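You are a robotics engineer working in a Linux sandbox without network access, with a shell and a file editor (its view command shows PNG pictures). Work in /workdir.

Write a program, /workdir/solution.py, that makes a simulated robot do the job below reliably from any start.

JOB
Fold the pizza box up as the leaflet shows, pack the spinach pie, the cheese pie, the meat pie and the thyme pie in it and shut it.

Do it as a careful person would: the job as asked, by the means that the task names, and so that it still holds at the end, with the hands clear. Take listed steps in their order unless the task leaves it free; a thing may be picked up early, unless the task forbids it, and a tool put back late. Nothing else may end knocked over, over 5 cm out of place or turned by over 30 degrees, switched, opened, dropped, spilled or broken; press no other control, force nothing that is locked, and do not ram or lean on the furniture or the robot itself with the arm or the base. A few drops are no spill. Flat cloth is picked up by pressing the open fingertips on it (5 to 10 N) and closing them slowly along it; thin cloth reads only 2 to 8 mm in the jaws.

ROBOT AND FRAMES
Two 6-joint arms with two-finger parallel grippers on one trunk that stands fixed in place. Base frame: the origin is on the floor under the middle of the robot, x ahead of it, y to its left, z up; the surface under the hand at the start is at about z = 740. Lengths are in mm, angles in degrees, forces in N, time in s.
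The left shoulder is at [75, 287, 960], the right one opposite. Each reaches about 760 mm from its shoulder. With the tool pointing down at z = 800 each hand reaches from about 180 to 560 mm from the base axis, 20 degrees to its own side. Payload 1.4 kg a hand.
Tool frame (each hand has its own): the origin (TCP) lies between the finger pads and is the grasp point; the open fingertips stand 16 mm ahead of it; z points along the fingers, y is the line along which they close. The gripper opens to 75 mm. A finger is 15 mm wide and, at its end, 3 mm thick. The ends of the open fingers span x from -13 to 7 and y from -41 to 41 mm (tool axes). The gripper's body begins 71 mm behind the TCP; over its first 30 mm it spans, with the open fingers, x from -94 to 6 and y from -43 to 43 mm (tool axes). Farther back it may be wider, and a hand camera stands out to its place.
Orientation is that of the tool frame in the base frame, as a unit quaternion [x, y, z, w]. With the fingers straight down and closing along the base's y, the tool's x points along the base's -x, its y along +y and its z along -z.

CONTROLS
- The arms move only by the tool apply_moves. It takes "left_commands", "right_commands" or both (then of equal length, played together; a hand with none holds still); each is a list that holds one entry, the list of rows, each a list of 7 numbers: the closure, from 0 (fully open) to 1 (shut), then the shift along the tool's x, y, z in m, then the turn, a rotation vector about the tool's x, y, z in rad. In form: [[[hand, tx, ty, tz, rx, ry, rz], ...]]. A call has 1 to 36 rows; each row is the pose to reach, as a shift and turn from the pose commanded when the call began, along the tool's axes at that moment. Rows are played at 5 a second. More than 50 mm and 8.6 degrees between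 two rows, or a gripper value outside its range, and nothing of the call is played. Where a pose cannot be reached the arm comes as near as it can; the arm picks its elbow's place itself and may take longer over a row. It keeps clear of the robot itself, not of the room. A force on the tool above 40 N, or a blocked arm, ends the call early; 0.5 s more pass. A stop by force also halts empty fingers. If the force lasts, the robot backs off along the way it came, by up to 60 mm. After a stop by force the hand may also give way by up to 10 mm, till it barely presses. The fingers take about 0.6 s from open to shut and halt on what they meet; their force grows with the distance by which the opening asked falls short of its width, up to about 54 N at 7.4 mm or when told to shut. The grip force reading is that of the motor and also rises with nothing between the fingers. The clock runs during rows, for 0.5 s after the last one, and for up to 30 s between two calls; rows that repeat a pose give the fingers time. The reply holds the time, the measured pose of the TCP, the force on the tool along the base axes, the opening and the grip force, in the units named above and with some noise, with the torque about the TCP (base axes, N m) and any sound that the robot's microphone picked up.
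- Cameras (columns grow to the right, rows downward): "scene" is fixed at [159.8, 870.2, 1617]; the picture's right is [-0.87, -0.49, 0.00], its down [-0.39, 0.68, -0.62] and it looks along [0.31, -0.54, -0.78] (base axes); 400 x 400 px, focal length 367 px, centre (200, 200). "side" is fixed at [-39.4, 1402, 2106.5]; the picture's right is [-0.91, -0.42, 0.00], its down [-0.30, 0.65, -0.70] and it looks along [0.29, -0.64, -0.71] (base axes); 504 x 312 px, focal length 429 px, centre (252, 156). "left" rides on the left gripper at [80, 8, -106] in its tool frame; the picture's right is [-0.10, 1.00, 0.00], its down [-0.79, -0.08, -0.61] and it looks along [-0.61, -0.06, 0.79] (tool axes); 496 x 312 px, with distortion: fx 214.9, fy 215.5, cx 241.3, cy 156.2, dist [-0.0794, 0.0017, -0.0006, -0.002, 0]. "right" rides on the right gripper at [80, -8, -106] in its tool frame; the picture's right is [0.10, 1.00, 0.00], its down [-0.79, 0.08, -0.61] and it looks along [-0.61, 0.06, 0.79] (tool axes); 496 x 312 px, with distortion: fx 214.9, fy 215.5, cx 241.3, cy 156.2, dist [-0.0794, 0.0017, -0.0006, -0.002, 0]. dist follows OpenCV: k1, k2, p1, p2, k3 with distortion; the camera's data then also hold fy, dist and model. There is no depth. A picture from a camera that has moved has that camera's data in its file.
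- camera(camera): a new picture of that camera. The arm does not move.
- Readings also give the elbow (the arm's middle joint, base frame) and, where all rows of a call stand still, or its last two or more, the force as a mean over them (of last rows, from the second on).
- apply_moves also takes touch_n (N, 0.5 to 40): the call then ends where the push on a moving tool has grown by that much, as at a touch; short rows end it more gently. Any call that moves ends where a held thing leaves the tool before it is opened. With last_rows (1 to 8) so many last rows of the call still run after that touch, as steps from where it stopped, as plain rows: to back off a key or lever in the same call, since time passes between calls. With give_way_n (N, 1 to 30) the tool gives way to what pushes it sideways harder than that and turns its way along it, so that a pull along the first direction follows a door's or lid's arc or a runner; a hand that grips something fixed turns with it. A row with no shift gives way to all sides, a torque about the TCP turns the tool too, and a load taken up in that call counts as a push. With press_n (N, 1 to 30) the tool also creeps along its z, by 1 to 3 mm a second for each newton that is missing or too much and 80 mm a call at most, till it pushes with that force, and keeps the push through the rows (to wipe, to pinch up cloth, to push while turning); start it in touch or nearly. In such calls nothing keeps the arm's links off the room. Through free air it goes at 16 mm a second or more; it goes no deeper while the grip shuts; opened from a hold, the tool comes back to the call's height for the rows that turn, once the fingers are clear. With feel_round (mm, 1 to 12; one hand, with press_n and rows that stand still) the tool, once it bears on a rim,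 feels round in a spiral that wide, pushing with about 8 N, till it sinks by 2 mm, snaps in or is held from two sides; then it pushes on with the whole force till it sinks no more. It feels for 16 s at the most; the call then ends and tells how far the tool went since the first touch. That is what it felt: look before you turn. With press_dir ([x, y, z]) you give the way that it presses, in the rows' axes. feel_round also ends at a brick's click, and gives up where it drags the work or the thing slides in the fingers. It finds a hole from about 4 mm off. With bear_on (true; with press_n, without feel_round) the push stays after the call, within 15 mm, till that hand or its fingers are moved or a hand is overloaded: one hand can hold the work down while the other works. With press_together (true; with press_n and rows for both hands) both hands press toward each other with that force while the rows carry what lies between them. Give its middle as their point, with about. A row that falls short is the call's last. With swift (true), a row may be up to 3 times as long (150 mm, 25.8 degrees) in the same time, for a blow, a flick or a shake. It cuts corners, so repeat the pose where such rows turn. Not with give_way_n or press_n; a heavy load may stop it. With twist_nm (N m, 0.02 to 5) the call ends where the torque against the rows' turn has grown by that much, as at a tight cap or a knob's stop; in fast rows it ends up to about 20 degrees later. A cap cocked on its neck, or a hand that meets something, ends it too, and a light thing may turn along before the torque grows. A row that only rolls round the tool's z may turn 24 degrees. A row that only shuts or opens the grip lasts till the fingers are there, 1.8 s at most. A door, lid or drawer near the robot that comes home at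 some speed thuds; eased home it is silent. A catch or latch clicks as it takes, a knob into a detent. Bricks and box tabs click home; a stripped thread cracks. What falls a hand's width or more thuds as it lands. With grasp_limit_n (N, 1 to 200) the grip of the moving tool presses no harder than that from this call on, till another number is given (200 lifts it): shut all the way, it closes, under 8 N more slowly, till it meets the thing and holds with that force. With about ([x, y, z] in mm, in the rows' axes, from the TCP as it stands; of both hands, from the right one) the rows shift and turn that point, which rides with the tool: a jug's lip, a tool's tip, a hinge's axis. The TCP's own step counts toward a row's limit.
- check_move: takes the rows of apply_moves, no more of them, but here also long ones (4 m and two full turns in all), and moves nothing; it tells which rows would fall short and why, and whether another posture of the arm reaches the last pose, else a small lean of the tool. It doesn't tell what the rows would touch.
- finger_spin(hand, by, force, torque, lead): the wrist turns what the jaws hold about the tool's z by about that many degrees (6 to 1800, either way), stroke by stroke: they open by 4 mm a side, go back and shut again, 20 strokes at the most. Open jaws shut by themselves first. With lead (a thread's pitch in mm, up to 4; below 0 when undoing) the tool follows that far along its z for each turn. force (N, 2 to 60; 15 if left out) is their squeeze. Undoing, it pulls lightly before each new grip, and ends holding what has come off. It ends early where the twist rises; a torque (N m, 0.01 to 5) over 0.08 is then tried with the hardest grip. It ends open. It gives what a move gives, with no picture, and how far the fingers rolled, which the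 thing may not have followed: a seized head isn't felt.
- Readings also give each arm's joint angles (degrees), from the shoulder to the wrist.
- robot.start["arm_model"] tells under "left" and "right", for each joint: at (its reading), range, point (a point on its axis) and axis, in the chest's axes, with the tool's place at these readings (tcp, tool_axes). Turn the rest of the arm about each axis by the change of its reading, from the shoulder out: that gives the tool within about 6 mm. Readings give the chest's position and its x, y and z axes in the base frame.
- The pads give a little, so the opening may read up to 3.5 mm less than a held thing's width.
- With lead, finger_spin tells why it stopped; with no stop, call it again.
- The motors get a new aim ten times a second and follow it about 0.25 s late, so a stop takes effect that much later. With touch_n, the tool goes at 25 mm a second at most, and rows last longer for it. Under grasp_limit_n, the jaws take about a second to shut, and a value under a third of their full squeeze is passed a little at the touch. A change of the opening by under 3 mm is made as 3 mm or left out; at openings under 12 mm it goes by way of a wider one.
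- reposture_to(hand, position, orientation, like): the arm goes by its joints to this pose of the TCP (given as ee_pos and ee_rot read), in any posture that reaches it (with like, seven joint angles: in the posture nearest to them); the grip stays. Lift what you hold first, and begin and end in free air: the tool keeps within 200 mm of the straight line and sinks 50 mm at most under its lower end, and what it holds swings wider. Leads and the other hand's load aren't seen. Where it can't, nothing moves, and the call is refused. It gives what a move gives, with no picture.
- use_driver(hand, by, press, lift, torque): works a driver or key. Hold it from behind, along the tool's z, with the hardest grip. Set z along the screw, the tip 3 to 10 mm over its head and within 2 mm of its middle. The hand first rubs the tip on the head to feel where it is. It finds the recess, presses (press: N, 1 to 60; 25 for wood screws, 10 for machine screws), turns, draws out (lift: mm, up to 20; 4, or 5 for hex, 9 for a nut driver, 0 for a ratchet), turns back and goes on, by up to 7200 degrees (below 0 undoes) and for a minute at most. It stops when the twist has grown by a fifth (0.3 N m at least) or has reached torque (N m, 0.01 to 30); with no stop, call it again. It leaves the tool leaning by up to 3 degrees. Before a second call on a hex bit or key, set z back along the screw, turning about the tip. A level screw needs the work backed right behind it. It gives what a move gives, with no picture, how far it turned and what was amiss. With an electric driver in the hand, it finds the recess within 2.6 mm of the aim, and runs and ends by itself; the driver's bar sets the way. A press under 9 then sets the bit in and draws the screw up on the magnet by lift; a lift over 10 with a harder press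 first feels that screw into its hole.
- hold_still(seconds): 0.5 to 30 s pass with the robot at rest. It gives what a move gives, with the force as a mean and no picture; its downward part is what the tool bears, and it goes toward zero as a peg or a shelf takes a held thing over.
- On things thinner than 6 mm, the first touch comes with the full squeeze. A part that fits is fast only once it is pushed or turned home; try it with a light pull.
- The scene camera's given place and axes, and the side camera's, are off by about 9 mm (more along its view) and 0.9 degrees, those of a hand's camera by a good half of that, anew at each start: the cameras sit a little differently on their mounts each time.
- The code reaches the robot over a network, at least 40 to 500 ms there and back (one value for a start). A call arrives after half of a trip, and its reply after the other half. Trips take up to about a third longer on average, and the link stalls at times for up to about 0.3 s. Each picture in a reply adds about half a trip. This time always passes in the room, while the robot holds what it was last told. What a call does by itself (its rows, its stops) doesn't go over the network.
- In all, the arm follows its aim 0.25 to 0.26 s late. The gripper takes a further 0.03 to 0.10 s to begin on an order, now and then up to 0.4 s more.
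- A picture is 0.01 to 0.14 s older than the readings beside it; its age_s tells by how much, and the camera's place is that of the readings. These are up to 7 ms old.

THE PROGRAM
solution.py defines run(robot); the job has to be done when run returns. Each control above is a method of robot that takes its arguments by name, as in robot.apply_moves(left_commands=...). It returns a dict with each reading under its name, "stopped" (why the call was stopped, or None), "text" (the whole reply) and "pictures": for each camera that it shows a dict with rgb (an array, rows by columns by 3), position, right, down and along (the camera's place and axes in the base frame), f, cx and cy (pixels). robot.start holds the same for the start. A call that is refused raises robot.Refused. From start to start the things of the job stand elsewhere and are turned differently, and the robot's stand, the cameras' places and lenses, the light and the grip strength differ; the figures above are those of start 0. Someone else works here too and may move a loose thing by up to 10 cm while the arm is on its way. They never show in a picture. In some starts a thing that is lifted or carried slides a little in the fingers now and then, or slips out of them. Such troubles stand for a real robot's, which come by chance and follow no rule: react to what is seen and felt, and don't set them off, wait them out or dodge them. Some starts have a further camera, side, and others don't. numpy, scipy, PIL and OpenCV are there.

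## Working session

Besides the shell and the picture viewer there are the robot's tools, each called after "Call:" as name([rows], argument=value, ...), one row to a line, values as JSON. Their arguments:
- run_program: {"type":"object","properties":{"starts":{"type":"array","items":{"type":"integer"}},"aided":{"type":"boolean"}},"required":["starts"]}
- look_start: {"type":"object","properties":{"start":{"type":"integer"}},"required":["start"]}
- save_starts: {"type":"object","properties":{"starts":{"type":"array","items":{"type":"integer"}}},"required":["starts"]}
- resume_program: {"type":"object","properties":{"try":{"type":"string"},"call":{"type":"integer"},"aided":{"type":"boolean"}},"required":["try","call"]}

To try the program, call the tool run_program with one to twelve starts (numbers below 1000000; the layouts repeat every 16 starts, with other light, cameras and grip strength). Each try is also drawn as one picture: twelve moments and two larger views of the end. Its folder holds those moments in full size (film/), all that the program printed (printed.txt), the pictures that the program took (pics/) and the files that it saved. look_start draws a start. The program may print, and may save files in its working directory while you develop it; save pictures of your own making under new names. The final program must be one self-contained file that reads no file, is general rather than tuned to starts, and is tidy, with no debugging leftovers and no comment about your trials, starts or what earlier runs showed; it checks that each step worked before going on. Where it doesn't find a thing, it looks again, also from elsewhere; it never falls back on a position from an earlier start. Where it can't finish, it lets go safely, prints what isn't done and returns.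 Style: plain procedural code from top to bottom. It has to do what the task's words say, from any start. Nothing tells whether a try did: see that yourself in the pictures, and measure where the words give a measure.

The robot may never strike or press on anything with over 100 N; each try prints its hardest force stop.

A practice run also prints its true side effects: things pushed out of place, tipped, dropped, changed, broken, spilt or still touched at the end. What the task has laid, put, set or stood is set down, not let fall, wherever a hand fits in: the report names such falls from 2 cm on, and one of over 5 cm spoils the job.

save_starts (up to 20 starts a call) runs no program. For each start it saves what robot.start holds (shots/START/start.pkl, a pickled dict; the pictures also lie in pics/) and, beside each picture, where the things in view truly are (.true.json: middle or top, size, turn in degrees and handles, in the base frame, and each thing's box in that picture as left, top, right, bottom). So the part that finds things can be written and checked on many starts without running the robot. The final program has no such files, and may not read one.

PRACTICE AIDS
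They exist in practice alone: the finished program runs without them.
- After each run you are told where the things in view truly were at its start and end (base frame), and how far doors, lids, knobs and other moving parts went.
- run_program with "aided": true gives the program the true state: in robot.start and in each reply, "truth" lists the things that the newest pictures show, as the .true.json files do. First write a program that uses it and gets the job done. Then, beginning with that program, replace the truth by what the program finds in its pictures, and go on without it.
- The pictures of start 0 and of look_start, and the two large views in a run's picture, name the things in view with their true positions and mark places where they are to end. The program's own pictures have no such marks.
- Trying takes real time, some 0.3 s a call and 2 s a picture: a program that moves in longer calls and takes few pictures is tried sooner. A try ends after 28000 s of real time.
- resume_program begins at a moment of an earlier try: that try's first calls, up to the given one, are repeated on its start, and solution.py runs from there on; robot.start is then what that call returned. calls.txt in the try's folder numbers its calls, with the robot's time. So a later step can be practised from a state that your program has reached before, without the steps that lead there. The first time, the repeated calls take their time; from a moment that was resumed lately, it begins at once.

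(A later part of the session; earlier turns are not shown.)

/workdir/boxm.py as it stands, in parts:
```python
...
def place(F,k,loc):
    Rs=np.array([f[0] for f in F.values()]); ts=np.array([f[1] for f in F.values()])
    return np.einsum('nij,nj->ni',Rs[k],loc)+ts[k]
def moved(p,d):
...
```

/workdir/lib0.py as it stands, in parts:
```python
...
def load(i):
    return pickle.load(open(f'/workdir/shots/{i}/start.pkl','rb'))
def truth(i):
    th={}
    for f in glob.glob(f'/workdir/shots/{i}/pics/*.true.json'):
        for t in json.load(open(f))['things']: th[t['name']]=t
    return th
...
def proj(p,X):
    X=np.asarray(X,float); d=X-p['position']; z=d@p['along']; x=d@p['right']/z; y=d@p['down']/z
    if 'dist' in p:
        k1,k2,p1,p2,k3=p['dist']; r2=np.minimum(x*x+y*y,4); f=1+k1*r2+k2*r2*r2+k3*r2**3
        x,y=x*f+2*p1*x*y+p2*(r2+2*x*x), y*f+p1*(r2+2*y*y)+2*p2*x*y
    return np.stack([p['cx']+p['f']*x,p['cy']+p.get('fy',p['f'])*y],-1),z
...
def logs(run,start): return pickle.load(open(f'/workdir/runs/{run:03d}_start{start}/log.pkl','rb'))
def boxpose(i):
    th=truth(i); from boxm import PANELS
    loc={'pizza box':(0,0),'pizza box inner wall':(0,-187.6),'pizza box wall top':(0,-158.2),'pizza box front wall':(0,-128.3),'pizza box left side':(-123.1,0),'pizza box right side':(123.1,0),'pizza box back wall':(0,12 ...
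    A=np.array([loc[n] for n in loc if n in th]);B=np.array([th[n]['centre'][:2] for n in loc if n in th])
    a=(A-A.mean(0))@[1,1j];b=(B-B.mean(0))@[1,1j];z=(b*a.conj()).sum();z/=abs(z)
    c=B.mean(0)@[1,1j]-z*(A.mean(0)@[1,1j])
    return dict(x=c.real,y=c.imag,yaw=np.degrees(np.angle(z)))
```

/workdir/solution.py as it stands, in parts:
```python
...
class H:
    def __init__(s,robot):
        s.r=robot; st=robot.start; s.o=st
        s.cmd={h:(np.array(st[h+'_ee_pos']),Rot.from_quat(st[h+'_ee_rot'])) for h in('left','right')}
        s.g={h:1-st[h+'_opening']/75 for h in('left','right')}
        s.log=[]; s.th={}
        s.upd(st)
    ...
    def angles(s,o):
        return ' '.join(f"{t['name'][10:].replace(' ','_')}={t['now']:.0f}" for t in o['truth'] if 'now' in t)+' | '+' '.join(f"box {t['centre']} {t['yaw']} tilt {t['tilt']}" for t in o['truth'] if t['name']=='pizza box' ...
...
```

View /workdir/v/a.png

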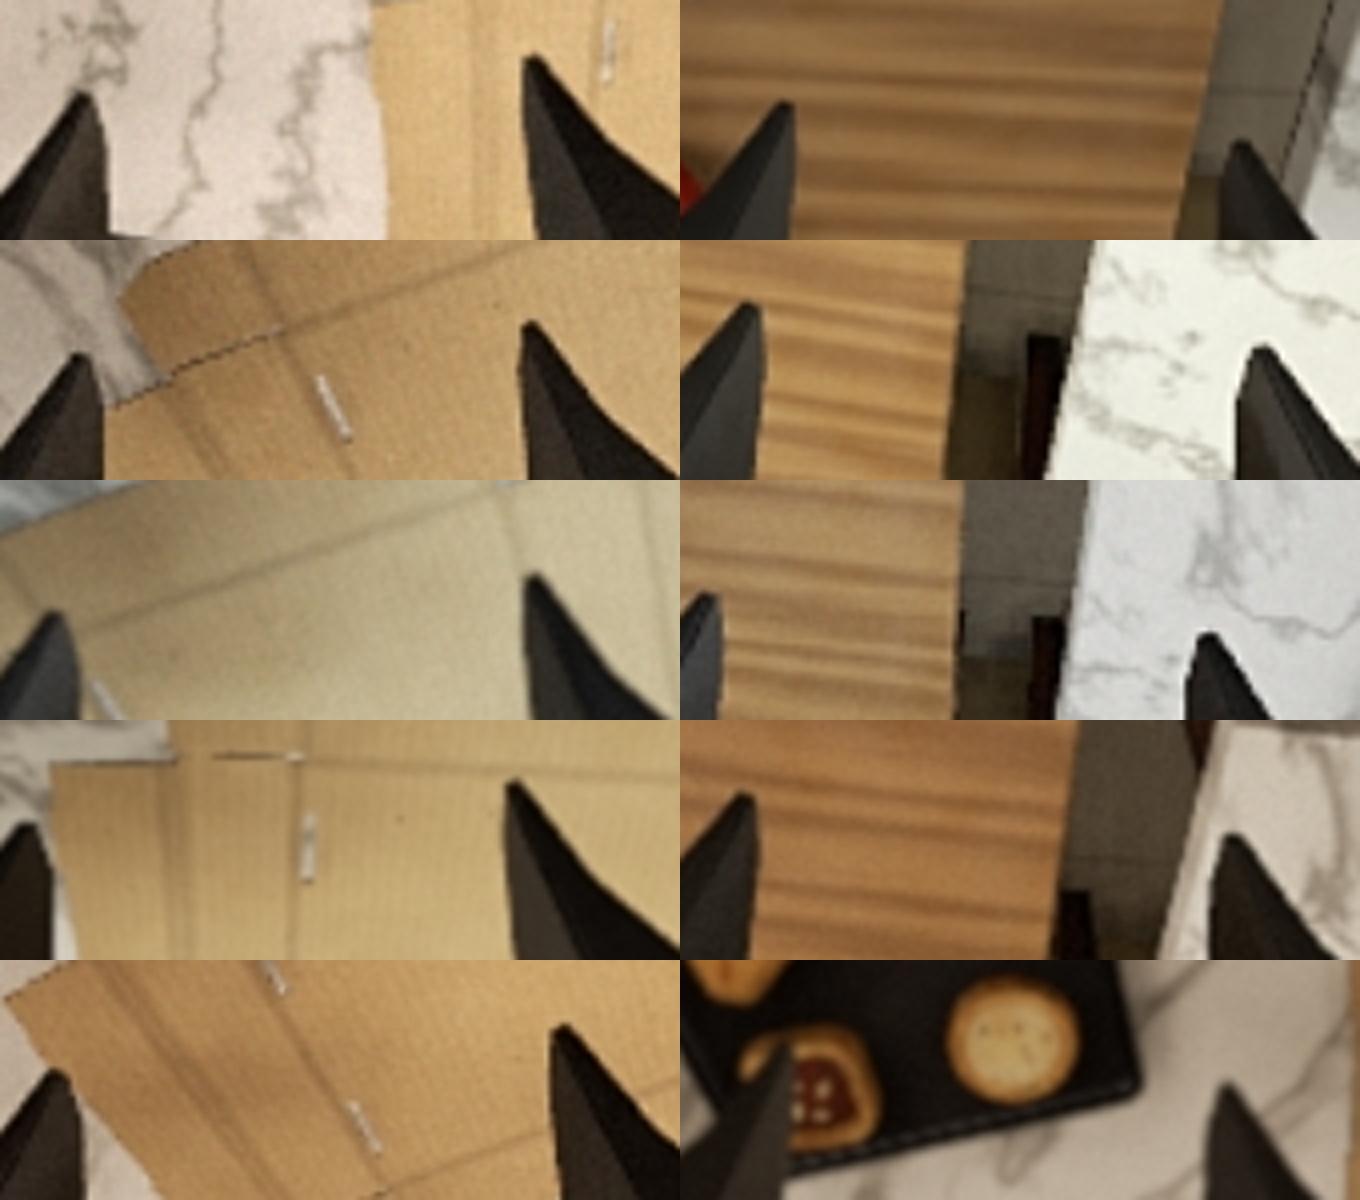

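```bash
cd /workdir; cat > t.py <<'EOF'
from lib0 import *
np.set_printoptions(precision=1,suppress=True,linewidth=200)
def tips(pic):
    val=cv2.resize(cv2.GaussianBlur(pic['rgb'].astype(np.float32),(0,0),0.5).max(2)[95:200],None,fx=4,fy=4,interpolation=cv2.INTER_LINEAR)
    out=[]
    for u0,u1 in((140,215),(265,345)):
        v=val[:,u0*4:u1*4]; level=np.percentile(v[:240],70)
        for it in range(2):
            dark=np.percentile(v[320:],25)
            n,lab=cv2.connectedComponents((v<(level+dark)/2).astype(np.uint8))
            m=lab==np.bincount(lab[340:][lab[340:]>0]).argmax()
            top=np.nonzero(m.any(1))[0][0]; x=np.nonzero(m[top+6])[0].mean()
            if top<16: break
            level=np.median(v[top-16:top-8,max(int(x)-12,0):int(x)+12])
        out.append(((x+0.5)/4-0.5+u0,top/4-0.5+95,m[top+6].sum()/4,m[min(top+60,419)].sum()/4))
    return np.array(out)
A=[]
for s in range(16):
    for h in('left','right'):
        st=load(s);p=st['pictures'][h]; t=tips(p)
        R=Rot.from_quat(st[h+'_ee_rot']).as_matrix();P=np.array(st[h+'_ee_pos'])
        uv,z=proj(p,np.array([[5,-39,16],[5,39,16]])@R.T+P)
        ok=(t[:,2]<8).all() and (t[:,3]<28).all() and (t[:,1]>100).all()
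        if ok:A.append((t[:,:2]-uv).ravel())
        if s<6:print(s,h,t.ravel(),uv.ravel(),ok)
A=np.array(A);print(len(A),A.mean(0),A.std(0),np.mean(A[:,2]-A[:,0]),np.std(A[:,2]-A[:,0]))
for l in logs(5,9)[:8]: print(tips(l['pic']).ravel())
for h in('left','right'):
  for s in range(3):
    st=load(s);p=st['pictures'][h];R=Rot.from_quat(st[h+'_ee_rot']).as_matrix();P=np.array(st[h+'_ee_pos'])
    print(h,R.T@(p['position']-P),np.round(100*R.T@p['right'],1),np.round(100*R.T@p['down'],1),np.round(100*R.T@p['along'],1))
EOF
python3 t.py
```

```text
0 left [179.9 127.5   4.8  17.5 293.1 118.2   5.2  16.8] [183.5 136.8 299.6 127. ] True
0 right [185.4 129.8   5.8  43.5 300.  139.5   5.   18.8] [183.  129.  298.5 138.6] False
1 left [179.4 132.8   5.2  27.2 292.4 124.8   4.8  15.2] [182.8 136.3 298.7 126.6] True
1 right [176.5 119.8   6.   18.8 305.5 131.    6.   20. ] [184.4 127.9 299.8 138. ] True
2 left [172.6 137.2   5.8  19.5 293.4 128.2   5.2  15.5] [184.2 137.4 299.8 127.8] True
2 right [166.1 132.2   6.2  18.5 315.1 142.8  10.2  28. ] [182.3 126.9 298.3 136.8] False
3 left [166.  130.    6.   21.2 288.4 120.    4.8  15.5] [184.1 137.2 299.6 127.6] True
3 right [175.2 123.    5.5  18.8 298.  133.    5.5  18.2] [182.4 126.3 298.9 136.4] True
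4 left [173.1 131.8   5.2  19.8 300.4 120.8   5.8  18. ] [184.1 137.4 299.8 127.8] True
4 right [181.9  94.5  36.8  47.5 296.6 135.8   4.8  17.5] [181.8 127.1 297.5 137. ] False
5 left [184.  142.    5.5  17.2 303.5 132.    5.   17.2] [183.9 137.5 299.6 128.1] True
5 right [139.8 110.    0.5   3.8 298.1 141.5   4.8  17. ] [182.3 126.6 298.8 136.7] True
22 [-5.8 -2.4  1.9 -2.7] [ 9.6  5.4 10.4  5.8] 7.755595518929573 13.394086500358522
[182.4 134.5   5.8  17.5 301.6 124.2   5.8  17.5]
[182.2 134.5   5.5  18.  301.8 124.2   6.   17.8]
[182.4 134.5   5.2  19.  301.8 124.5   5.5  17.5]
[148.4  94.5  17.8  22.5 301.6 124.2   5.2  17.2]
[182.2 134.5   5.5  17.8 302.  124.5   6.   17.5]
[182.5 134.2   5.5  17.5 301.8 124.5   6.   17.5]
[182.4 134.5   5.8  17.8 301.9 124.5   5.8  17.2]
[182.2 134.2   5.5  18.  301.6 124.5   5.8  17.5]
left [  79.1    7.4 -106.9] [-9.7 99.5 -0.1] [-78.7  -7.8 -61.1] [-60.9  -5.8  79.1]
left [  79.     8.1 -107.2] [-9.7 99.5 -0. ] [-78.7  -7.6 -61.2] [-60.9  -5.9  79.1]
left [  79.9    7.3 -107. ] [-9.7 99.5 -0. ] [-78.7  -7.7 -61.2] [-60.9  -5.9  79.1]
right [  80.5   -7.9 -106.8] [ 9.7 99.5 -0.2] [-78.8   7.6 -61.1] [-60.8   6.1  79.2]
right [  80.    -8.7 -107.2] [10.  99.5  0. ] [-78.8   7.9 -61.1] [-60.8   6.1  79.2]
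right [  79.2   -7.3 -107. ] [ 9.8 99.5  0. ] [-78.8   7.8 -61.1] [-60.8   6.   79.1]
```

```bash
cd /workdir; mkdir -p src; cat > src/00_head.py <<'EOF'
"""Folds a pizza box from its flat blank, packs four pies into it and shuts it."""
from types import SimpleNamespace

import cv2
import numpy as np
from scipy.spatial.transform import Rotation

TABLE = 740.0
HANDS = ("left", "right")
UP = np.array([0.0, 0.0, 1.0])


class Failed(Exception):
    """A step could not be done."""


# ---------------------------------------------------------------- small geometry

def turn(axis, degrees):
    x, y, z = axis
    c, s = np.cos(np.radians(degrees)), np.sin(np.radians(degrees))
    k = 1 - c
    return np.array([[c + x * x * k, x * y * k - z * s, x * z * k + y * s],
                     [y * x * k + z * s, c + y * y * k, y * z * k - x * s],
                     [z * x * k - y * s, z * y * k + x * s, c + z * z * k]])


def from_vector(degrees):
    size = np.linalg.norm(degrees)
    return turn(np.asarray(degrees) / size, size) if size > 1e-9 else np.eye(3)


def to_vector(R):
    return np.degrees(Rotation.from_matrix(R).as_rotvec())


def unit(v):
    v = np.asarray(v, float)
    return v / (np.linalg.norm(v, axis=-1, keepdims=True) + 1e-12)


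def cross(a, b):
    return np.stack([a[..., 1] * b[..., 2] - a[..., 2] * b[..., 1],
                     a[..., 2] * b[..., 0] - a[..., 0] * b[..., 2],
                     a[..., 0] * b[..., 1] - a[..., 1] * b[..., 0]], -1)


def tool_axes(z, y):
    """The tool's axes with the fingers along z, closing as nearly along y as may be."""
    z = unit(z)
    x = unit(cross(np.asarray(y, float), z))
    return np.array([x, cross(z, x), z]).T


EOF
cat > src/10_arm.py <<'EOF'
# ---------------------------------------------------------------- the arms

JOINTS = [0, 1, 3, 4, 5, 6]
LINK_MASS = np.array([1.2, 0.8, 0.45, 0.4, 0.7])
# How an arm differs from its readings: joint offsets, joint scale, sag per N m,
# place and lean of its foot, place and lean of its camera.
OFFSET, SCALE, SAG, FOOT, MOUNT = slice(0, 6), slice(6, 12), slice(12, 16), slice(16, 22), slice(22, 28)
ARM_MEAN = np.r_[np.zeros(12), 0.0, 0.4, 0.6, 0.3, np.zeros(12)]
ARM_SPREAD = np.r_[[2.0] * 3, [3.0] * 3, [1.0] * 6, 0.2, 0.4, 0.6, 0.6, 9, 7, 4, 1, 1.2, 1, 4, 4, 4, 0.5, 0.5, 0.5]
MID_JOINTS = np.array([0, 20, 90, 60, 90, 0])


def make_arm(start, hand):
    model = start["arm_model"][hand]
    chest, axes = np.array(start["chest position"]), np.array(start["chest axes"]).T
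    return SimpleNamespace(
        at=np.array(model["at"])[JOINTS], range=np.array(model["range"])[JOINTS],
        points=np.array(model["point"])[JOINTS] @ axes.T + chest,
        axes=unit(np.array(model["axis"])[JOINTS] @ axes.T), tcp=axes @ model["tcp"] + chest,
        R=Rotation.from_matrix(axes @ np.array(model["tool_axes"]).T).as_matrix())


def forward(arm, q):
    """The tool's place and axes, and each joint's place and axis, at these joint angles."""
    R, t = np.eye(3), np.zeros(3)
    points, axes = np.empty((6, 3)), np.empty((6, 3))
    for i in range(6):
        points[i], axes[i] = R @ arm.points[i] + t, R @ arm.axes[i]
        R = R @ turn(arm.axes[i], q[i] - arm.at[i])
        t = points[i] - R @ arm.points[i]
    return R @ arm.tcp + t, R @ arm.R, points, axes


def weight_torques(p, R, points, axes):
    centres = np.vstack([(points[1:4] + points[2:5]) / 2, points[5], p + R @ [-40, 0, -80]])
    arms = [LINK_MASS[j - 1:] @ (centres[j - 1:] - points[j]) for j in range(1, 5)]
    return 9.81e-3 * (cross(np.array(arms), -UP) * axes[1:5]).sum(1)


def true_forward(arm, errors, q):
    """Where the tool truly is when the joints read q."""
    sag = np.r_[0, errors[SAG] * weight_torques(*forward(arm, q)), 0]
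    p, R, points, axes = forward(arm, q + errors[OFFSET] + errors[SCALE] * (q - MID_JOINTS) / 100 + sag)
    lean, foot = from_vector(errors[FOOT][3:]), arm.points[0]
    shift = foot + errors[FOOT][:3] - lean @ foot
    return lean @ p + shift, lean @ R, points @ lean.T + shift, axes @ lean.T


def error_effects(arm, errors, q, point):
    """Shift (mm) and turn (degrees) of a point on the tool for a unit of each of the arm's errors."""
    p, R, points, axes = true_forward(arm, errors, q)
    joint = np.vstack([np.radians(cross(axes, point - points)).T, axes.T])
    foot = np.eye(6)
    foot[:3, 3:] = np.radians(cross(np.eye(3), point - arm.points[0])).T
    return np.hstack([joint, joint * (q - MID_JOINTS) / 100, joint[:, 1:5] * weight_torques(p, R, points, axes),
                      foot, np.zeros((6, 6))])


def inverse(arm, errors, p, R, q):
    """Joint readings that bring the tool truly to a pose, and how far they fall short of it."""
    for _ in range(40):
        now, axes_now, points, axes = true_forward(arm, errors, q)
        miss = np.r_[p - now, 3.5 * to_vector(R @ axes_now.T)]
        if np.linalg.norm(miss) < 0.1:
            break
        J = np.vstack([np.radians(cross(axes, now - points)).T, 3.5 * axes.T])
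        step = np.linalg.solve(J.T @ J + 0.005 * np.eye(6), J.T @ miss)
        moved = np.clip(q + step * min(1, 25 / np.abs(step).max()), arm.range[:, 0] + 1, arm.range[:, 1] - 1)
        if np.abs(moved - q).max() < 0.005:
            break
        q = moved
    return q, np.linalg.norm(miss)


EOF
cat > src/20_box.py <<'EOF'
# ---------------------------------------------------------------- the blank
# Flat, in mm from the middle of its bottom: u across it, v along it toward the lid.

HALF_CARD = 1.5


def mirrored(points):
    return [(-u, v) for u, v in points[::-1]]


def symmetric(points):
    return points + mirrored(points)


SIDE = [(96.5, -98.3), (149.7, -98.3), (149.7, 98.3), (96.5, 98.3)]
BACK_EAR = [(98.8, 98.3), (147.9, 98.3), (147.9, 137.5), (138.3, 159), (98.8, 159)]
FRONT_EAR = [(u, -v) for u, v in BACK_EAR[::-1]]
WING = [(91.9, 163), (103, 167.6), (116.6, 180.4), (126.6, 195.6), (135, 212.6), (135, 326), (91.9, 341.6)]
INNER = [(36, -213.5), (38, -216.5), (68, -216.5), (70, -213.5), (90.6, -213.5), (93.4, -161.5)]
# Each panel: what it hangs on, a point of its crease, the crease's axis, its outline.
PANELS = {
    "bottom": (None, None, None, symmetric([(96.5, -101.6), (96.5, 101.6)])),
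    "far side": ("bottom", (96.5, 0), (0, -1), SIDE),
    "near side": ("bottom", (-96.5, 0), (0, 1), mirrored(SIDE)),
    "far front ear": ("far side", (123, -98.3), (-1, 0), FRONT_EAR),
    "near front ear": ("near side", (-123, -98.3), (-1, 0), mirrored(FRONT_EAR)),
    "far back ear": ("far side", (123, 98.3), (1, 0), BACK_EAR),
    "near back ear": ("near side", (-123, 98.3), (1, 0), mirrored(BACK_EAR)),
    "front": ("bottom", (0, -101.6), (-1, 0), symmetric([(96, -154.8), (96, -101.6)])),
    "top": ("front", (0, -154.8), (-1, 0), symmetric([(93.4, -161.5), (93.4, -154.8)])),
    "inner": ("top", (0, -161.5), (-1, 0), symmetric(INNER)),
    "back": ("bottom", (0, 101.6), (1, 0), symmetric([(95.5, 101.6), (95.5, 154.6)])),
    "lid": ("back", (0, 154.6), (1, 0), symmetric([(91.9, 154.6), (91.9, 348.2)])),
    "far wing": ("lid", (91.9, 270), (0, -1), WING),
    "near wing": ("lid", (-91.9, 270), (0, 1), mirrored(WING)),
    "flap": ("lid", (0, 348.2), (1, 0), symmetric([(85.7, 348.2), (74.4, 392.5)])),
}
NAMES = list(PANELS)
OUTLINES = [np.array(panel[3], float) for panel in PANELS.values()]
# The box's state: x, y and heading of its bottom, then the angle of each crease.
CREASE = {name: 2 + k for k, name in enumerate(NAMES) if k}


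def hangs_on(name, other):
    return name is not None and (name == other or hangs_on(PANELS[name][0], other))


CARRIES = np.array([[hangs_on(name, other) for other in NAMES[1:]] for name in NAMES], float)


def panel_frames(box):
    """For each panel the turn and shift that take it from the flat blank to its place."""
    R, t = np.empty((len(NAMES), 3, 3)), np.empty((len(NAMES), 3))
    R[0], t[0] = turn(UP, box[2]), (box[0], box[1], TABLE + HALF_CARD)
    for name, index in CREASE.items():
        parent, point, axis, _ = PANELS[name]
        k, j, point = index - 2, NAMES.index(parent), np.array([*point, 0.0])
        R[k] = R[j] @ turn((*axis, 0), box[index])
        t[k] = t[j] + R[j] @ point - R[k] @ point
    return R, t


def placed(frames, panel, local):
    return np.einsum("nij,nj->ni", frames[0][panel], local) + frames[1][panel]


def within(outline, points):
    a, b = outline[:, None], np.roll(outline, -1, 0)[:, None]
    spans = (a[..., 1] > points[:, 1]) != (b[..., 1] > points[:, 1])
    x = a[..., 0] + (points[:, 1] - a[..., 1]) * (b[..., 0] - a[..., 0]) / (b[..., 1] - a[..., 1] + 1e-12)
    return (spans & (points[:, 0] < x)).sum(0) % 2 == 1


def first_card(frames, eye, points):
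    """On each ray from the eye through a point: how far (1 at the point) the first card lies, and which."""
    nearest, which = np.full(len(points), np.inf), np.full(len(points), -1)
    for k, outline in enumerate(OUTLINES):
        origin, rays = (eye - frames[1][k]) @ frames[0][k], (points - eye) @ frames[0][k]
        for face in (-HALF_CARD, HALF_CARD):
            far = (face - origin[2]) / (rays[:, 2] + 1e-12)
            met = (far > 0) & (far < nearest) & within(outline, origin[:2] + far[:, None] * rays[:, :2])
            nearest[met], which[met] = far[met], k
    return nearest, which


def edge_points(spacing):
    rows = []
    for k, outline in enumerate(OUTLINES):
        for a, b in zip(outline, np.roll(outline, -1, 0)):
            count = int(np.linalg.norm(b - a) / spacing)
            rows += [(k, *(a + (b - a) * (i + 0.5) / count), 0, *unit(b - a), 0) for i in range(count)]
    rows = np.array(rows)
    return rows[:, 0].astype(int), rows[:, 1:4], rows[:, 4:7]


EDGE_PANEL, EDGE_POINT, EDGE_WAY = edge_points(5.0)


EOF
cat > src/30_see.py <<'EOF'
# ---------------------------------------------------------------- seeing
# One estimate with its covariance holds the box, both arms' errors and the fixed cameras' errors.

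BOX = slice(0, 17)
PART = {"left": slice(17, 45), "right": slice(45, 73), "scene": slice(73, 79), "side": slice(79, 85)}
FIXED_SPREAD = np.array([8, 8, 8, 0.7, 0.7, 0.7])
PICTURE_SPREAD = np.array([0.6, 0.6, 0.6, 0.15, 0.15, 0.2])
TIP_CORNER = np.array([[6.5, -40.0, 15.0], [6.5, 40.0, 15.0]])


def project(view, points):
    d = (points - view.eye) @ view.R
    x, y = d[..., 0] / np.maximum(d[..., 2], 1), d[..., 1] / np.maximum(d[..., 2], 1)
    k1, k2, p1, p2, k3 = view.dist
    r2 = np.minimum(x * x + y * y, 4)
    radial = 1 + r2 * (k1 + r2 * (k2 + r2 * k3))
    u = x * radial + 2 * p1 * x * y + p2 * (r2 + 2 * x * x)
    v = y * radial + 2 * p2 * x * y + p1 * (r2 + 2 * y * y)
    return np.stack([u, v], -1) * view.focal + view.centre, d[..., 2]


def sample(image, pixels):
    pixels = pixels.astype(np.float32)
    return cv2.remap(image, pixels[..., 0], pixels[..., 1], cv2.INTER_LINEAR,
                     borderMode=cv2.BORDER_CONSTANT, borderValue=(np.nan,) * 3)


def make_view(job, camera, picture):
    rgb = cv2.GaussianBlur(picture["rgb"].astype(np.float32), (0, 0), 0.6)
    view = SimpleNamespace(
        camera=camera, rgb=rgb, light=rgb.max(2), tan=(rgb[..., 0] - rgb[..., 2]) / (rgb[..., 0] + rgb[..., 2] + 10),
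        told_eye=np.array(picture["position"]), dist=picture.get("dist", np.zeros(5)),
        told_R=Rotation.from_matrix(np.array([picture[k] for k in ("right", "down", "along")]).T).as_matrix(),
        focal=np.array([picture["f"], picture.get("fy", picture["f"])]),
        centre=np.array([picture["cx"], picture["cy"]]), q={hand: job.q[hand].copy() for hand in HANDS},
        opening={hand: job.reading[hand + "_opening"] for hand in HANDS})
    aim_view(job, view, job.x)
    return view


def aim_view(job, view, x, jitter=np.zeros(6)):
    """Sets where the camera truly was, given the estimate x."""
    errors = x[PART[view.camera]]
    if view.camera in HANDS:
        arm, q = job.arm[view.camera], view.q[view.camera]
        told_p, told_R = forward(arm, q)[:2]
        view.tool_p, view.tool_R = true_forward(arm, errors, q)[:2]
        view.eye = view.tool_p + view.tool_R @ ((view.told_eye - told_p) @ told_R + errors[MOUNT][:3])
        view.R = view.tool_R @ from_vector(errors[MOUNT][3:]) @ told_R.T @ view.told_R
    else:
        view.eye, view.R = view.told_eye + errors[:3], from_vector(errors[3:]) @ view.told_R
    view.eye, view.R = view.eye + jitter[:3], from_vector(jitter[3:]) @ view.R


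def camera_effects(job, view, x):
    """Shift and turn of the camera for a unit of each number of the estimate."""
    effects = np.zeros((6, len(x)))
    if view.camera in HANDS:
        own = error_effects(job.arm[view.camera], x[PART[view.camera]], view.q[view.camera], view.eye)
        own[:, MOUNT] = np.kron(np.eye(2), view.tool_R)
        effects[:, PART[view.camera]] = own
    else:
        effects[:, PART[view.camera]] = np.eye(6)
    return effects


def pixel_slopes(view, points, normals):
    """Pixels that each point moves along its normal for a mm along each axis."""
    here = project(view, points)[0]
    return np.stack([((project(view, points + 0.1 * step)[0] - here) * normals).sum(1) * 10 for step in np.eye(3)], 1)


def camera_rows(view, points, slopes):
    return -np.hstack([slopes, np.radians(cross(points - view.eye, slopes))])


def box_rows(frames, panel, points, slopes):
    pivots = placed(frames, np.arange(1, len(NAMES)), np.array([(*PANELS[n][1], 0) for n in NAMES[1:]], float))
    axes = np.einsum("nij,nj->ni", frames[0][1:], np.array([(*PANELS[n][2], 0) for n in NAMES[1:]], float))
    folds = (cross(axes, points[:, None] - pivots) * slopes[:, None]).sum(2) * CARRIES[panel]
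    heading = (cross(UP, points - frames[1][0]) * slopes).sum(1)
    return np.c_[slopes[:, :2], np.radians(heading), np.radians(folds)]


def arm_capsules(job, hand, q):
    p, R, points, _ = true_forward(job.arm[hand], job.x[PART[hand]], q)
    tool = np.array([[-44, 0, -200], [-44, 0, -90], [-40, 0, -60], [0, 0, 0], [-20, 0, -100], [85, 0, -105]]) @ R.T + p
    return [(points[0], points[1], 60), (points[1], points[2], 55), (points[2], points[3], 55),
            (points[3], points[4], 55), (tool[0], tool[1], 50), (tool[2], tool[3], 45), (tool[4], tool[5], 20)]


def behind_arms(job, view, points):
    hidden = np.zeros(len(points), bool)
    rays, far = unit(points - view.eye), np.linalg.norm(points - view.eye, axis=1)
    for hand in HANDS:
        for a, b, radius in arm_capsules(job, hand, view.q[hand])[:3 if hand == view.camera else 7]:
            centres = np.linspace(a, b, 8) - view.eye
            along = np.clip(rays @ centres.T, 0, far[:, None])
            hidden |= ((centres ** 2).sum(1) - 2 * along * (rays @ centres.T) + along ** 2 < radius ** 2).any(1)
    return hidden


def seen_edges(job, view, frames):
    """Points of the box's outline against its background, with their pixels and outward normals."""
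    k = EDGE_PANEL
    points = placed(frames, k, EDGE_POINT)
    way = np.einsum("nij,nj->ni", frames[0][k], EDGE_WAY)
    face = frames[0][k][:, :, 2]
    out = unit(cross(points - view.eye, way))
    out *= np.sign((out * cross(way, face)).sum(1))[:, None]
    points = points + HALF_CARD * face * np.sign((out * face).sum(1))[:, None]
    pixels, depth = project(view, points)
    height, width = view.tan.shape
    ok = (depth > 40) & (pixels > 3).all(1) & (pixels < (width - 4, height - 4)).all(1)
    for gap in (1.0, 6.0):
        ok[ok] = np.isinf(first_card(frames, view.eye, points[ok] + gap * out[ok])[0])
    ok[ok] = ~behind_arms(job, view, points[ok])
    k, points, way, out, pixels = k[ok], points[ok], way[ok], out[ok], pixels[ok]
    normals = unit((project(view, points + way)[0] - pixels)[:, ::-1] * (1, -1))
    normals *= np.sign(((project(view, points + out)[0] - pixels) * normals).sum(1))[:, None]
    return k, points, pixels, normals


def find_edges(view, pixels, normals, reach):
    """How far along each normal the card's colour ends, and whether it is seen to."""
    steps = np.arange(-np.max(reach) - 3, np.max(reach) + 3.01, 0.5)
    line = pixels[:, None] + steps[None, :, None] * normals[:, None]
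    tan, light = sample(view.tan, line), sample(view.light, line)
    fall = np.nan_to_num(tan[:, :-12] + tan[:, 2:-10] - tan[:, 12:] - tan[:, 10:-2]) / 2
    fall[~(np.minimum(light[:, :-12], light[:, 12:]) > 65) | (np.abs(steps[6:-6]) > reach[:, None])] = 0
    best, rows = np.argmax(np.minimum(fall, 0.16 + 0.1 * fall) - 0.04 * np.abs(steps[6:-6]) / reach[:, None], 1), np.arange(len(fall))
    part = tan[rows[:, None], best[:, None] + np.arange(13)]
    share = np.clip((part - part[:, -1:]) / (part[:, :1] - part[:, -1:] + 1e-6), 0, 1)
    shift = steps[best] + (share.sum(1) - 0.5) * 0.5
    return np.nan_to_num(shift), (fall[rows, best] > 0.09) & np.isfinite(shift)


def fit_views(job, views, reaches=(24, 24, 16, 10, 6, 4, 3, 3)):
    """Fits the estimate to the box's edges in these views. Gives it, its covariance and the share of edges met."""
    size, extra = len(job.x), 6 * len(views)
    prior = np.r_[job.x, np.zeros(extra)]
    P = np.diag(np.r_[np.zeros(size), np.tile(PICTURE_SPREAD ** 2, len(views))])
    P[:size, :size] = job.P
    known = np.linalg.inv(P)
    x, fitted = prior.copy(), P
    for reach in reaches:
        frames, blocks = panel_frames(x[BOX]), []
        for i, view in enumerate(views):
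            own = slice(size + 6 * i, size + 6 * i + 6)
            aim_view(job, view, x[:size], x[own])
            panel, points, pixels, normals = seen_edges(job, view, frames)
            if not len(panel):
                continue
            slopes = pixel_slopes(view, points, normals)
            J = np.zeros((len(panel), len(x)))
            J[:, own] = camera_rows(view, points, slopes)
            J[:, :size] = J[:, own] @ camera_effects(job, view, x[:size])
            J[:, BOX] = box_rows(frames, panel, points, slopes)
            window = np.clip(3 * np.sqrt(((J @ P) * J).sum(1)), 3, reach)
            shift, found = find_edges(view, pixels, normals, window)
            noise = np.hypot(0.4, 0.5 * np.linalg.norm(slopes, axis=1))
            lit = sample(view.light, pixels[:, None])[:, 0] > 65
            blocks.append((J, shift, found, np.maximum(noise, window / 6), panel, lit))
        if not blocks:
            return job.x, job.P, np.zeros((len(NAMES), 2))
        J, shift, found, noise, panel, lit = (np.concatenate(part) for part in zip(*blocks))
        step = np.zeros(len(x))
        for _ in range(6):
            weight = found / (noise ** 2 + (shift - J @ step) ** 2 / 2) / 6
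            info = known + J.T @ (J * weight[:, None])
            step = np.linalg.solve(info, J.T @ (weight * shift) + known @ (prior - x))
        x, fitted = x + step, np.linalg.inv(info)
    met = found & (np.abs(shift - J @ step) < 2.5 * noise)
    counts = np.c_[np.bincount(panel, met, len(NAMES)), np.bincount(panel, lit | met, len(NAMES))]
    for i, view in enumerate(views):
        aim_view(job, view, x[:size], x[size + 6 * i:size + 6 * i + 6])
    return x[:size], fitted[:size, :size], counts


def measure(job, rows, misses, noise):
    """Takes linear measurements into the estimate."""
    rows = np.atleast_2d(rows)
    gain = job.P @ rows.T @ np.linalg.inv(rows @ job.P @ rows.T + np.diag(np.ones(len(rows)) * noise ** 2))
    job.x = job.x + gain @ np.atleast_1d(misses)
    job.P = job.P - gain @ rows @ job.P
    job.P = (job.P + job.P.T) / 2


def fingertip_pixels(view):
    """The ends of the two open fingers in a hand's picture, or None where they don't stand out."""
    tips = []
    for left, right in ((140, 215), (265, 345)):
        light = cv2.resize(view.light[95:200, left:right], None, fx=4, fy=4, interpolation=cv2.INTER_LINEAR)
        level, dark = np.percentile(light[:240], 70), np.percentile(light[320:], 25)
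        for _ in range(2):
            labels = cv2.connectedComponents((light < min((level + dark) / 2, dark + 60)).astype(np.uint8))[1]
            if not labels[340:].any():
                return None
            finger = labels == np.bincount(labels[340:][labels[340:] > 0]).argmax()
            top = np.nonzero(finger.any(1))[0][0]
            if not 16 <= top < 300 or not 12 < finger[top + 6].sum() < 32 or not 40 < finger[top + 60].sum() < 100:
                return None
            column = np.nonzero(finger[top + 6])[0].mean()
            level = np.median(light[top - 16:top - 8, max(int(column) - 12, 0):int(column) + 12])
        tips.append(((column + 0.5) / 4 - 0.5 + left, top / 4 - 0.5 + 95))
    return np.array(tips) if 100 < tips[1][0] - tips[0][0] < 142 else None


def learn_mount(job, view):
    """Learns from the fingertips in its picture how a hand's camera sits on the hand."""
    tips = fingertip_pixels(view) if view.opening[view.camera] > 74 else None
    if tips is None:
        return False
    aim_view(job, view, job.x)
    points = np.repeat(TIP_CORNER @ view.tool_R.T + view.tool_p, 2, 0)
    normals = np.tile(np.eye(2), (2, 1))
    rows = np.zeros((4, len(job.x)))
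    rows[:, PART[view.camera]][:, MOUNT] = \
        camera_rows(view, points, pixel_slopes(view, points, normals)) @ np.kron(np.eye(2), view.tool_R)
    measure(job, rows, (tips - project(view, points[::2])[0]).ravel(), 0.6)
    return True


def loosen(job, index, spread, value=None):
    """Lets a number of the box's state be less sure, or sets it anew."""
    if value is not None:
        job.x[index] = value
        job.P[index, :] = job.P[:, index] = 0
    job.P[index, index] += spread ** 2


def find_blank(job, view):
    """The flat blank's likeliest x, y and heading in a view, and how well it fits there (1 at best)."""
    cell, corner = 5.0, np.array([-100.0, -600.0])
    grid = np.stack(np.meshgrid(np.arange(220), np.arange(340), indexing="ij"), -1) * cell + corner
    points = np.concatenate([grid, np.full((*grid.shape[:2], 1), TABLE + 3)], -1)
    pixels, depth = project(view, points)
    tan, light = sample(view.tan, pixels), sample(view.light, pixels)
    known = (depth > 50) & (light > 60) & ~behind_arms(job, view, points.reshape(-1, 3)).reshape(depth.shape)
    if known.sum() < 500:
        return np.zeros(3), 0.0
    pale = np.percentile(tan[known], 15)
    card = np.where(known, np.clip((tan - pale - 0.13) / 0.06, -1, 1), 0).astype(np.float32)
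    best = (np.zeros(3), 0.0)
    for heading in np.arange(-60, 61, 2.0):
        shape = np.zeros((181, 181), np.uint8)
        for outline in OUTLINES:
            corners = (outline @ turn(UP, heading)[:2, :2].T / cell + 90)[:, ::-1]
            cv2.fillPoly(shape, [np.round(corners * 16).astype(np.int32)], 1, shift=4)
        rim = cv2.dilate(shape, np.ones((13, 13), np.uint8)) - shape
        pattern = (shape / shape.sum() - rim / rim.sum()).astype(np.float32) / 2
        score = cv2.filter2D(card, -1, pattern, borderType=cv2.BORDER_CONSTANT)
        at = np.unravel_index(score.argmax(), score.shape)
        if score[at] > best[1]:
            best = (np.r_[grid[at], heading], float(score[at]))
    return best


EOF
cat > src/40_move.py <<'EOF'
# ---------------------------------------------------------------- moving
# Poses are true ones; the estimate of the arm's errors turns them into commands.

def begin(robot):
    start = robot.start
    job = SimpleNamespace(robot=robot, arm={hand: make_arm(start, hand) for hand in HANDS}, q={}, told={}, grip={})
    job.x = np.r_[np.zeros(17), ARM_MEAN, ARM_MEAN, np.zeros(12)]
    job.P = np.diag(np.r_[30, 30, 4, [0.2] * 14, ARM_SPREAD, ARM_SPREAD, FIXED_SPREAD, FIXED_SPREAD] ** 2)
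    note(job, start)
    job.aim = {}
    for hand in HANDS:
        resume(job, hand)
        job.grip[hand] = start[hand + "_opening"]
    return job


def note(job, reply):
    job.reading = reply
    for hand in HANDS:
        q = np.array(reply[hand + "_joint angles"])[JOINTS]
        p, R, points, axes = forward(job.arm[hand], q)
        J = np.radians(cross(axes, p - points)).T
        job.q[hand] = q + J.T @ np.linalg.solve(J @ J.T + 4 * np.eye(3), reply[hand + "_ee_pos"] - p)


def resume(job, hand):
    """Takes the pose that the arm has for the one commanded, as at the start or after a stop."""
    job.aim[hand] = job.q[hand].copy()
    job.told[hand] = forward(job.arm[hand], job.q[hand])[:2]


def pose(job, hand):
    return true_forward(job.arm[hand], job.x[PART[hand]], job.q[hand])[:2]


def aimed_pose(job, hand):
    return true_forward(job.arm[hand], job.x[PART[hand]], job.aim[hand])[:2]


def solve(job, hand, p, R, q=None):
    """The joint readings for a pose, or None if it is out of reach."""
    q, miss = inverse(job.arm[hand], job.x[PART[hand]], p, R, job.aim[hand] if q is None else q)
    return q if miss < 1 else None


def play(job, hand, steps, **options):
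    """Plays a list of (joint readings, opening) as rows. Gives why it was stopped, or None."""
    for first in range(0, len(steps), 36):
        p0, R0 = job.told[hand]
        rows = []
        for q, opening in steps[first:first + 36]:
            p, R = forward(job.arm[hand], q)[:2]
            rows.append([float(np.clip(1 - opening / 75, 0, 1)), *((p - p0) @ R0 / 1000).tolist(),
                         *np.radians(to_vector(R0.T @ R)).tolist()])
        reply = job.robot.apply_moves(**{hand + "_commands": [rows]}, **options)
        note(job, reply)
        job.told[hand], job.aim[hand], job.grip[hand] = (p, R), q, opening
        if reply["stopped"] or "out of reach" in reply["text"]:
            resume(job, hand)
            return reply["stopped"] or "out of reach"
    return None


def plan_line(job, hand, way, speed, spin, origin=None):
    """Steps along straight lines through the poses of way, each (place, axes, opening)."""
    q, before = origin or (job.aim[hand], job.grip[hand])
    p0, R0 = true_forward(job.arm[hand], job.x[PART[hand]], q)[:2]
    steps = []
    for p, R, opening in way:
        swing = to_vector(R @ R0.T)
        count = int(max(np.linalg.norm(p - p0) / speed, np.linalg.norm(swing) / spin, abs(opening - before) / 15)) + 1
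        for share in np.arange(1, count + 1) / count:
            q = solve(job, hand, p0 + share * (p - p0), from_vector(share * swing) @ R0, q)
            if q is None:
                raise Failed("a pose is out of the %s arm's reach" % hand)
            steps.append((q, before + share * (opening - before)))
        p0, R0, before = p, R, opening
    return steps


def follow(job, hand, way, speed=10.0, spin=4.0, rest=1, **options):
    steps = plan_line(job, hand, way, speed, spin)
    return play(job, hand, steps + steps[-1:] * rest, **options)


def swing_to(job, hand, q, opening):
    """Goes by the joints, through free air."""
    arm, q0 = job.arm[hand], job.aim[hand]
    poses = [forward(arm, q0 + share * (q - q0))[:2] for share in np.linspace(0, 1, 11)]
    pace = max(max(np.linalg.norm(b[0] - a[0]) / 40, np.linalg.norm(to_vector(b[1] @ a[1].T)) / 7.5)
               for a, b in zip(poses, poses[1:]))
    count = int(10 * pace) + 1
    steps = [(q0 + (q - q0) * (i + 1) / count, opening) for i in range(count)]
    return play(job, hand, steps + steps[-1:] * 2)


def look(job, *cameras):
    return [make_view(job, camera, job.robot.camera(camera=camera)["pictures"][camera]) for camera in cameras]


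EOF
cat > src/80_dev.py <<'EOF'
# ---- development aids
import pickle, os
np.set_printoptions(precision=1,suppress=True,linewidth=220)
TRUE_NAME={'pizza box '+a:b for a,b in {'left side':'near side','right side':'far side','left front ear':'near front ear','right front ear':'far front ear','left back ear':'near back ear','right back ear':'far back ear','front wall':'front','wall top':'top','inner wall':'inner','back wall':'back','lid':'lid','left lid wing':'near wing','right lid wing':'far wing','lid flap':'flap'}.items()}
SHORT={n:(''.join(w[0] for w in n.split()) if ' ' in n else n) for n in NAMES}
LOG=[]
def true_text(reply,skip0=True):
    T=reply.get('truth') or []
    return ' '.join(f"{SHORT[TRUE_NAME[t['name']]]}={t['now']:.0f}" for t in T if t['name'] in TRUE_NAME and (abs(t['now'])>0.6 or not skip0))+' |'+' '.join(f" {t['centre']} {t['yaw']} tilt {t['tilt']}" for t in T if t['name']=='pizza box')
class Spy:
    def __init__(s,robot): s.r=robot; s.start=robot.start; s.Refused=robot.Refused; s.n=0; s.last=robot.start; s.job=None; s.truth={}
    def __getattr__(s,name):
        def call(**kw):
            o=getattr(s.r,name)(**kw); s.n+=1
            if name=='camera':
                for t in o.get('truth') or []: s.truth[t['name']]=t
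                LOG.append(dict(n=s.n,cam=kw['camera'],pic=o['pictures'][kw['camera']],read={k:v for k,v in s.last.items() if k not in('pictures','text')},truth=o.get('truth'),x=None if s.job is None else s.job.x.copy(),P=None if s.job is None else s.job.P.astype(np.float32)))
                s.cam=o
            elif 'left_ee_pos' in o:
                s.last=o
                extra=[l for l in o['text'].split('\n') if l.split(':')[0] not in o or 'sound' in l or 'heard' in l]
                if o['stopped'] or extra: print('   #%d'%s.n,o['stopped'],extra)
            return o
        return call
def spy_begin(robot,state=None):
    spy=Spy(robot)
    if state is None: job=begin(spy)
    else:
        job=SimpleNamespace(**pickle.load(open(state,'rb'))); job.robot=spy; spy.n=job.n; spy.last=job.reading
    spy.job=job
    return job
def keep(job,tag=''):
    d={k:v for k,v in vars(job).items() if k!='robot'}; d['n']=job.robot.n; d['reading']={k:v for k,v in job.reading.items() if k!='pictures'}
    pickle.dump(d,open(f'state_{job.robot.n}.pkl','wb')); print('== kept',job.robot.n,tag)
def dump(): pickle.dump(LOG,open('log.pkl','wb'))
def to_box(job,p): return (p-[job.x[0],job.x[1],TABLE])@turn(UP,job.x[2])
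def tell(job,hand,tag='',cam=None):
    p,R=pose(job,hand); a,Ra=aimed_pose(job,hand); o=job.reading; B=turn(UP,job.x[2])
    g=o[hand+'_opening']/2
    s=f"#{job.robot.n} {tag} tips {to_box(job,p+R@[2,-g,16])} {to_box(job,p+R@[2,g,16])} lag {(p-a)@B} {to_vector(R@Ra.T)@B} F {np.array(o.get(hand+'_mean force',o[hand+'_wrist_force']))@B} op {2*g} {o[hand+'_grip_force']}"
    if cam:
        look(job,cam); s+=' T: '+true_text(job.robot.cam)
    print(s)
def est(job): return str(job.x[:3])+' '+' '.join(f"{SHORT[n]}={job.x[i]:.0f}" for n,i in CREASE.items() if abs(job.x[i])>0.6)


EOF
cat > mk.sh <<'EOF'
#!/bin/bash
# usage: mk.sh main-file  -> solution.py with the dev aids
cd /workdir; cat src/[0-7]*.py src/80_dev.py "$1" > solution.py; cat src/[0-7]*.py src/80_dev.py > core.py
EOF
chmod +x mk.sh; echo "" > empty.py; ./mk.sh empty.py
cat > t.py <<'EOF'
from lib0 import load,boxpose,save,mosaic,logs
from core import *
import time
for s in range(16):
    st=load(s); job=begin(SimpleNamespace(start=st)); t0=time.time()
    views=[make_view(job,c,st['pictures'][c]) for c in('scene','side','left')]
    r=[find_blank(job,v) for v in views]; b=np.array(list(boxpose(s).values()))
    job.x[:3]=r[0][0]
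    x,P,c=fit_views(job,views[:1])
    print(s,[(a-b,round(v,2)) for a,v in r],x[:3]-b,c.sum(0),round(time.time()-t0,1))
EOF
python3 t.py
```

```text
0 [(array([-20. ,  18.3,  -0.9]), 0.89), (array([35. , -6.7,  1.1]), 0.87), (array([-10. ,   8.3,  -0.9]), 0.48)] [-9.7 -4.1 -0.6] [338. 340.] 1.3
1 [(array([ 8. , -7.6, -0.3]), 0.92), (array([-12. ,  37.4,  -0.3]), 0.84), (array([-12. ,  -2.6,  -2.3]), 0.68)] [-2.1  0.1 -0.1] [325. 338.] 1.1
2 [(array([-14.3,   9.7,   0.8]), 0.67), (array([-4.3, -5.3, -1.2]), 0.68), (array([-19.3,  -5.3,   0.8]), 0.52)] [-15.8  15.2   0.9] [253. 260.] 1.0
3 [(array([-1.3, 15.6, -1.3]), 0.91), (array([-16.3,  -9.4,   0.7]), 0.6), (array([ -1.3, -34.4,  -7.3]), 0.63)] [-0.8 -4.8  0.1] [330. 334.] 1.1
4 [(array([-11. ,   9.9,  -0.4]), 0.89), (array([  4. , -10.1,  -2.4]), 0.46), (array([-46. ,   9.9,  -2.4]), 0.65)] [-3.4 10.3 -0.3] [314. 335.] 1.1
5 [(array([-5.4,  7.5,  0.2]), 0.84), (array([14.6, 22.5,  0.2]), 0.33), (array([-30.4, -32.5,   8.2]), 0.52)] [-6.4  7.9 -1.1] [264. 278.] 1.2
6 [(array([11.6,  8.2,  1. ]), 0.72), (array([ 1.6, -1.8,  1. ]), 0.82), (array([-43.4,  -6.8,  -1. ]), 0.49)] [10.5  7.   0. ] [224. 304.] 1.2
7 [(array([17. , -7.9, -0.4]), 0.9), (array([-18. ,  22.1,  -0.4]), 0.91), (array([-18. , -27.9,  -2.4]), 0.69)] [ 6.2 -3.7  0.3] [322. 327.] 1.2
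8 [(array([24.8,  0.3,  1.1]), 0.76), (array([ -0.2, -14.7,   1.1]), 0.74), (array([-35.2,  10.3,  -2.9]), 0.43)] [6.7 8.5 0.3] [255. 283.] 1.2
9 [(array([-4.1, -5.2, -0.5]), 0.92), (array([-14.1, -25.2,  -0.5]), 0.83), (array([-19.1,  39.8,  -0.5]), 0.65)] [ -1.9 -18.1  -0.1] [340. 343.] 1.1
10 [(array([-11.6,  -2.8,  -1. ]), 0.91), (array([-16.6,   2.2,   1. ]), 0.8), (array([-36.6,  12.2,   5. ]), 0.57)] [-10.1  -4.1   0. ] [323. 325.] 1.1
11 [(array([-36.3,  27. ,   0.6]), 0.7), (array([-6.3,  2. , -1.4]), 0.89), (array([-16.3,  12. ,  -1.4]), 0.78)] [-14.9  24.3   0.4] [255. 256.] 1.1
12 [(array([ 6.1,  9.8, -0. ]), 0.47), (array([ -8.9, -10.2,  -0. ]), 0.84), (array([-28.9,  29.8,   4. ]), 0.61)] [-0.7 12.1  0. ] [199. 199.] 1.1
13 [(array([-0.9, 16.9,  0.7]), 0.84), (array([-5.9,  1.9,  0.7]), 0.95), (array([-25.9, -18.1,   6.7]), 0.68)] [4.2 7.3 0.6] [282. 289.] 1.1
14 [(array([12.9, -2.9,  1.4]), 0.93), (array([  2.9, -12.9,  -0.6]), 0.9), (array([-22.1,   7.1,   1.4]), 0.67)] [ 10.8 -12.1   0.3] [334. 335.] 1.1
15 [(array([-4.8, -7.5,  0.8]), 0.94), (array([  5.2, -17.5,   0.8]), 0.87), (array([-24.8, -12.5,  -5.2]), 0.79)] [ -6.2 -12.    0.2] [340. 345.] 1.2
```

```bash
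cd /workdir; cat > src/50_steps.py <<'EOF'
# ---------------------------------------------------------------- steps

def heading(job):
    return turn(UP, job.x[2])


def at(job, u, v, height):
    return heading(job) @ (u, v, 0) + (job.x[0], job.x[1], TABLE + height)


def observe(job, *cameras):
    views = look(job, *cameras)
    job.x, job.P, counts = fit_views(job, views)
    return views, counts


def view_pose(job, target, distance, azimuth, lean):
    """A pose whose camera sees the target in the free half of its picture."""
    R = heading(job) @ turn(UP, azimuth) @ turn((0, 1, 0), -lean) @ np.diag([-1.0, 1.0, -1.0])
    return target - R @ (distance * unit([-0.28, 0, 0.96]) + (80, 0, -106)), R


def go(job, hand, p, R, opening):
    q = solve(job, hand, p, R, MID_JOINTS * 1.0)
    if q is None:
        raise Failed("a pose is out of the %s arm's reach" % hand)
    return swing_to(job, hand, q, opening)


def settle(job, hand, p, R, opening, tries=2):
    """Takes out what the joints' friction leaves between the tool and a pose."""
    for _ in range(tries):
        now, axes = pose(job, hand)
        if np.linalg.norm(now - p) < 1.0 and np.linalg.norm(to_vector(R @ axes.T)) < 0.6:
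            break
        aim, aim_axes = aimed_pose(job, hand)
        follow(job, hand, [(aim + p - now, R @ axes.T @ aim_axes, opening)])


EOF
cat > e1.py <<'EOF'
def start_up(job):
    st=job.robot.start
    v=[make_view(job,c,st['pictures'][c]) for c in('scene','left')]
    job.x[:3]=find_blank(job,v[0])[0]
    job.x,job.P,c=fit_views(job,v[:1])
    for (u,vv,d,az,lean) in [(0,60,330,0,5),(0,200,300,50,0),(0,-60,300,-60,0),(-40,30,260,-90,10),(-40,30,260,90,10)]:
        go(job,'left',*view_pose(job,at(job,u,vv,0),d,az,lean),75)
        views=look(job,'left'); m=learn_mount(job,views[0])
        job.x,job.P,c=fit_views(job,views); print(m,c.sum(0),est(job),job.x[PART['left']][MOUNT])
def pinch(job,c,o,inner,outer,side):
    """pose with inner/outer fingertips at (out, up) from crease point c"""
    I=c+o*inner[0]+UP*inner[1]; O=c+o*outer[0]+UP*outer[1]
    y=unit(O-I); z=cross(cross(UP,o),y)
    if z[2]>0: z=-z
    R=tool_axes(z,y*side)
    return (I+O)/2-R@[2,0,16],R,np.linalg.norm(O-I)
def run(robot):
    job=spy_begin(robot); h='left'
    try:
        start_up(job)
        B=heading(job); R=tool_axes(-UP,-B[:,0])
        go(job,h,at(job,-20,0,16+3+25),R,75); observe(job,'left')
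        for z in(8,0,-8): follow(job,h,[(at(job,-20,0,16+3+z),R,75)],rest=2); tell(job,h,'touch')
        follow(job,h,[(at(job,-20,0,60),R,75)])
        keep(job)
        c=at(job,-96.5,0,0); o=-B[:,0]; a=14
        p,R,g=pinch(job,c,o,(-a,3),(74.9-a,0),1)
        follow(job,h,[(p+UP*12,R,g)],rest=2); settle(job,h,p+UP*12,R,g); tell(job,h,'above'); observe(job,'left'); print(est(job))
        D=8
        follow(job,h,[(p-UP*D,R,g)],speed=5,rest=2); tell(job,h,'down','scene')
        p,R,g=pinch(job,c,o,(-a,3),(53.2-4,0),1)
        follow(job,h,[(p-UP*D,R,g)],speed=2,rest=2); tell(job,h,'squeeze','scene')
        for phi in (6,12,20,30,40):
            r=53.2-5
            p,R,g=pinch(job,c,o,(-a,3),(r*np.cos(np.radians(phi)),r*np.sin(np.radians(phi))),1)
            follow(job,h,[(p-UP*D,R,g)],speed=2,spin=2,rest=2); tell(job,h,'arc%d'%phi,'scene'); look(job,'left')
        follow(job,h,[(p-UP*D,R,75)],speed=2,spin=2,rest=2); tell(job,h,'open','scene')
        follow(job,h,[(p+UP*40,R,75)],rest=2); tell(job,h,'up','scene')
    finally: dump()
EOF
./mk.sh e1.py
```

```text
(no output)
```

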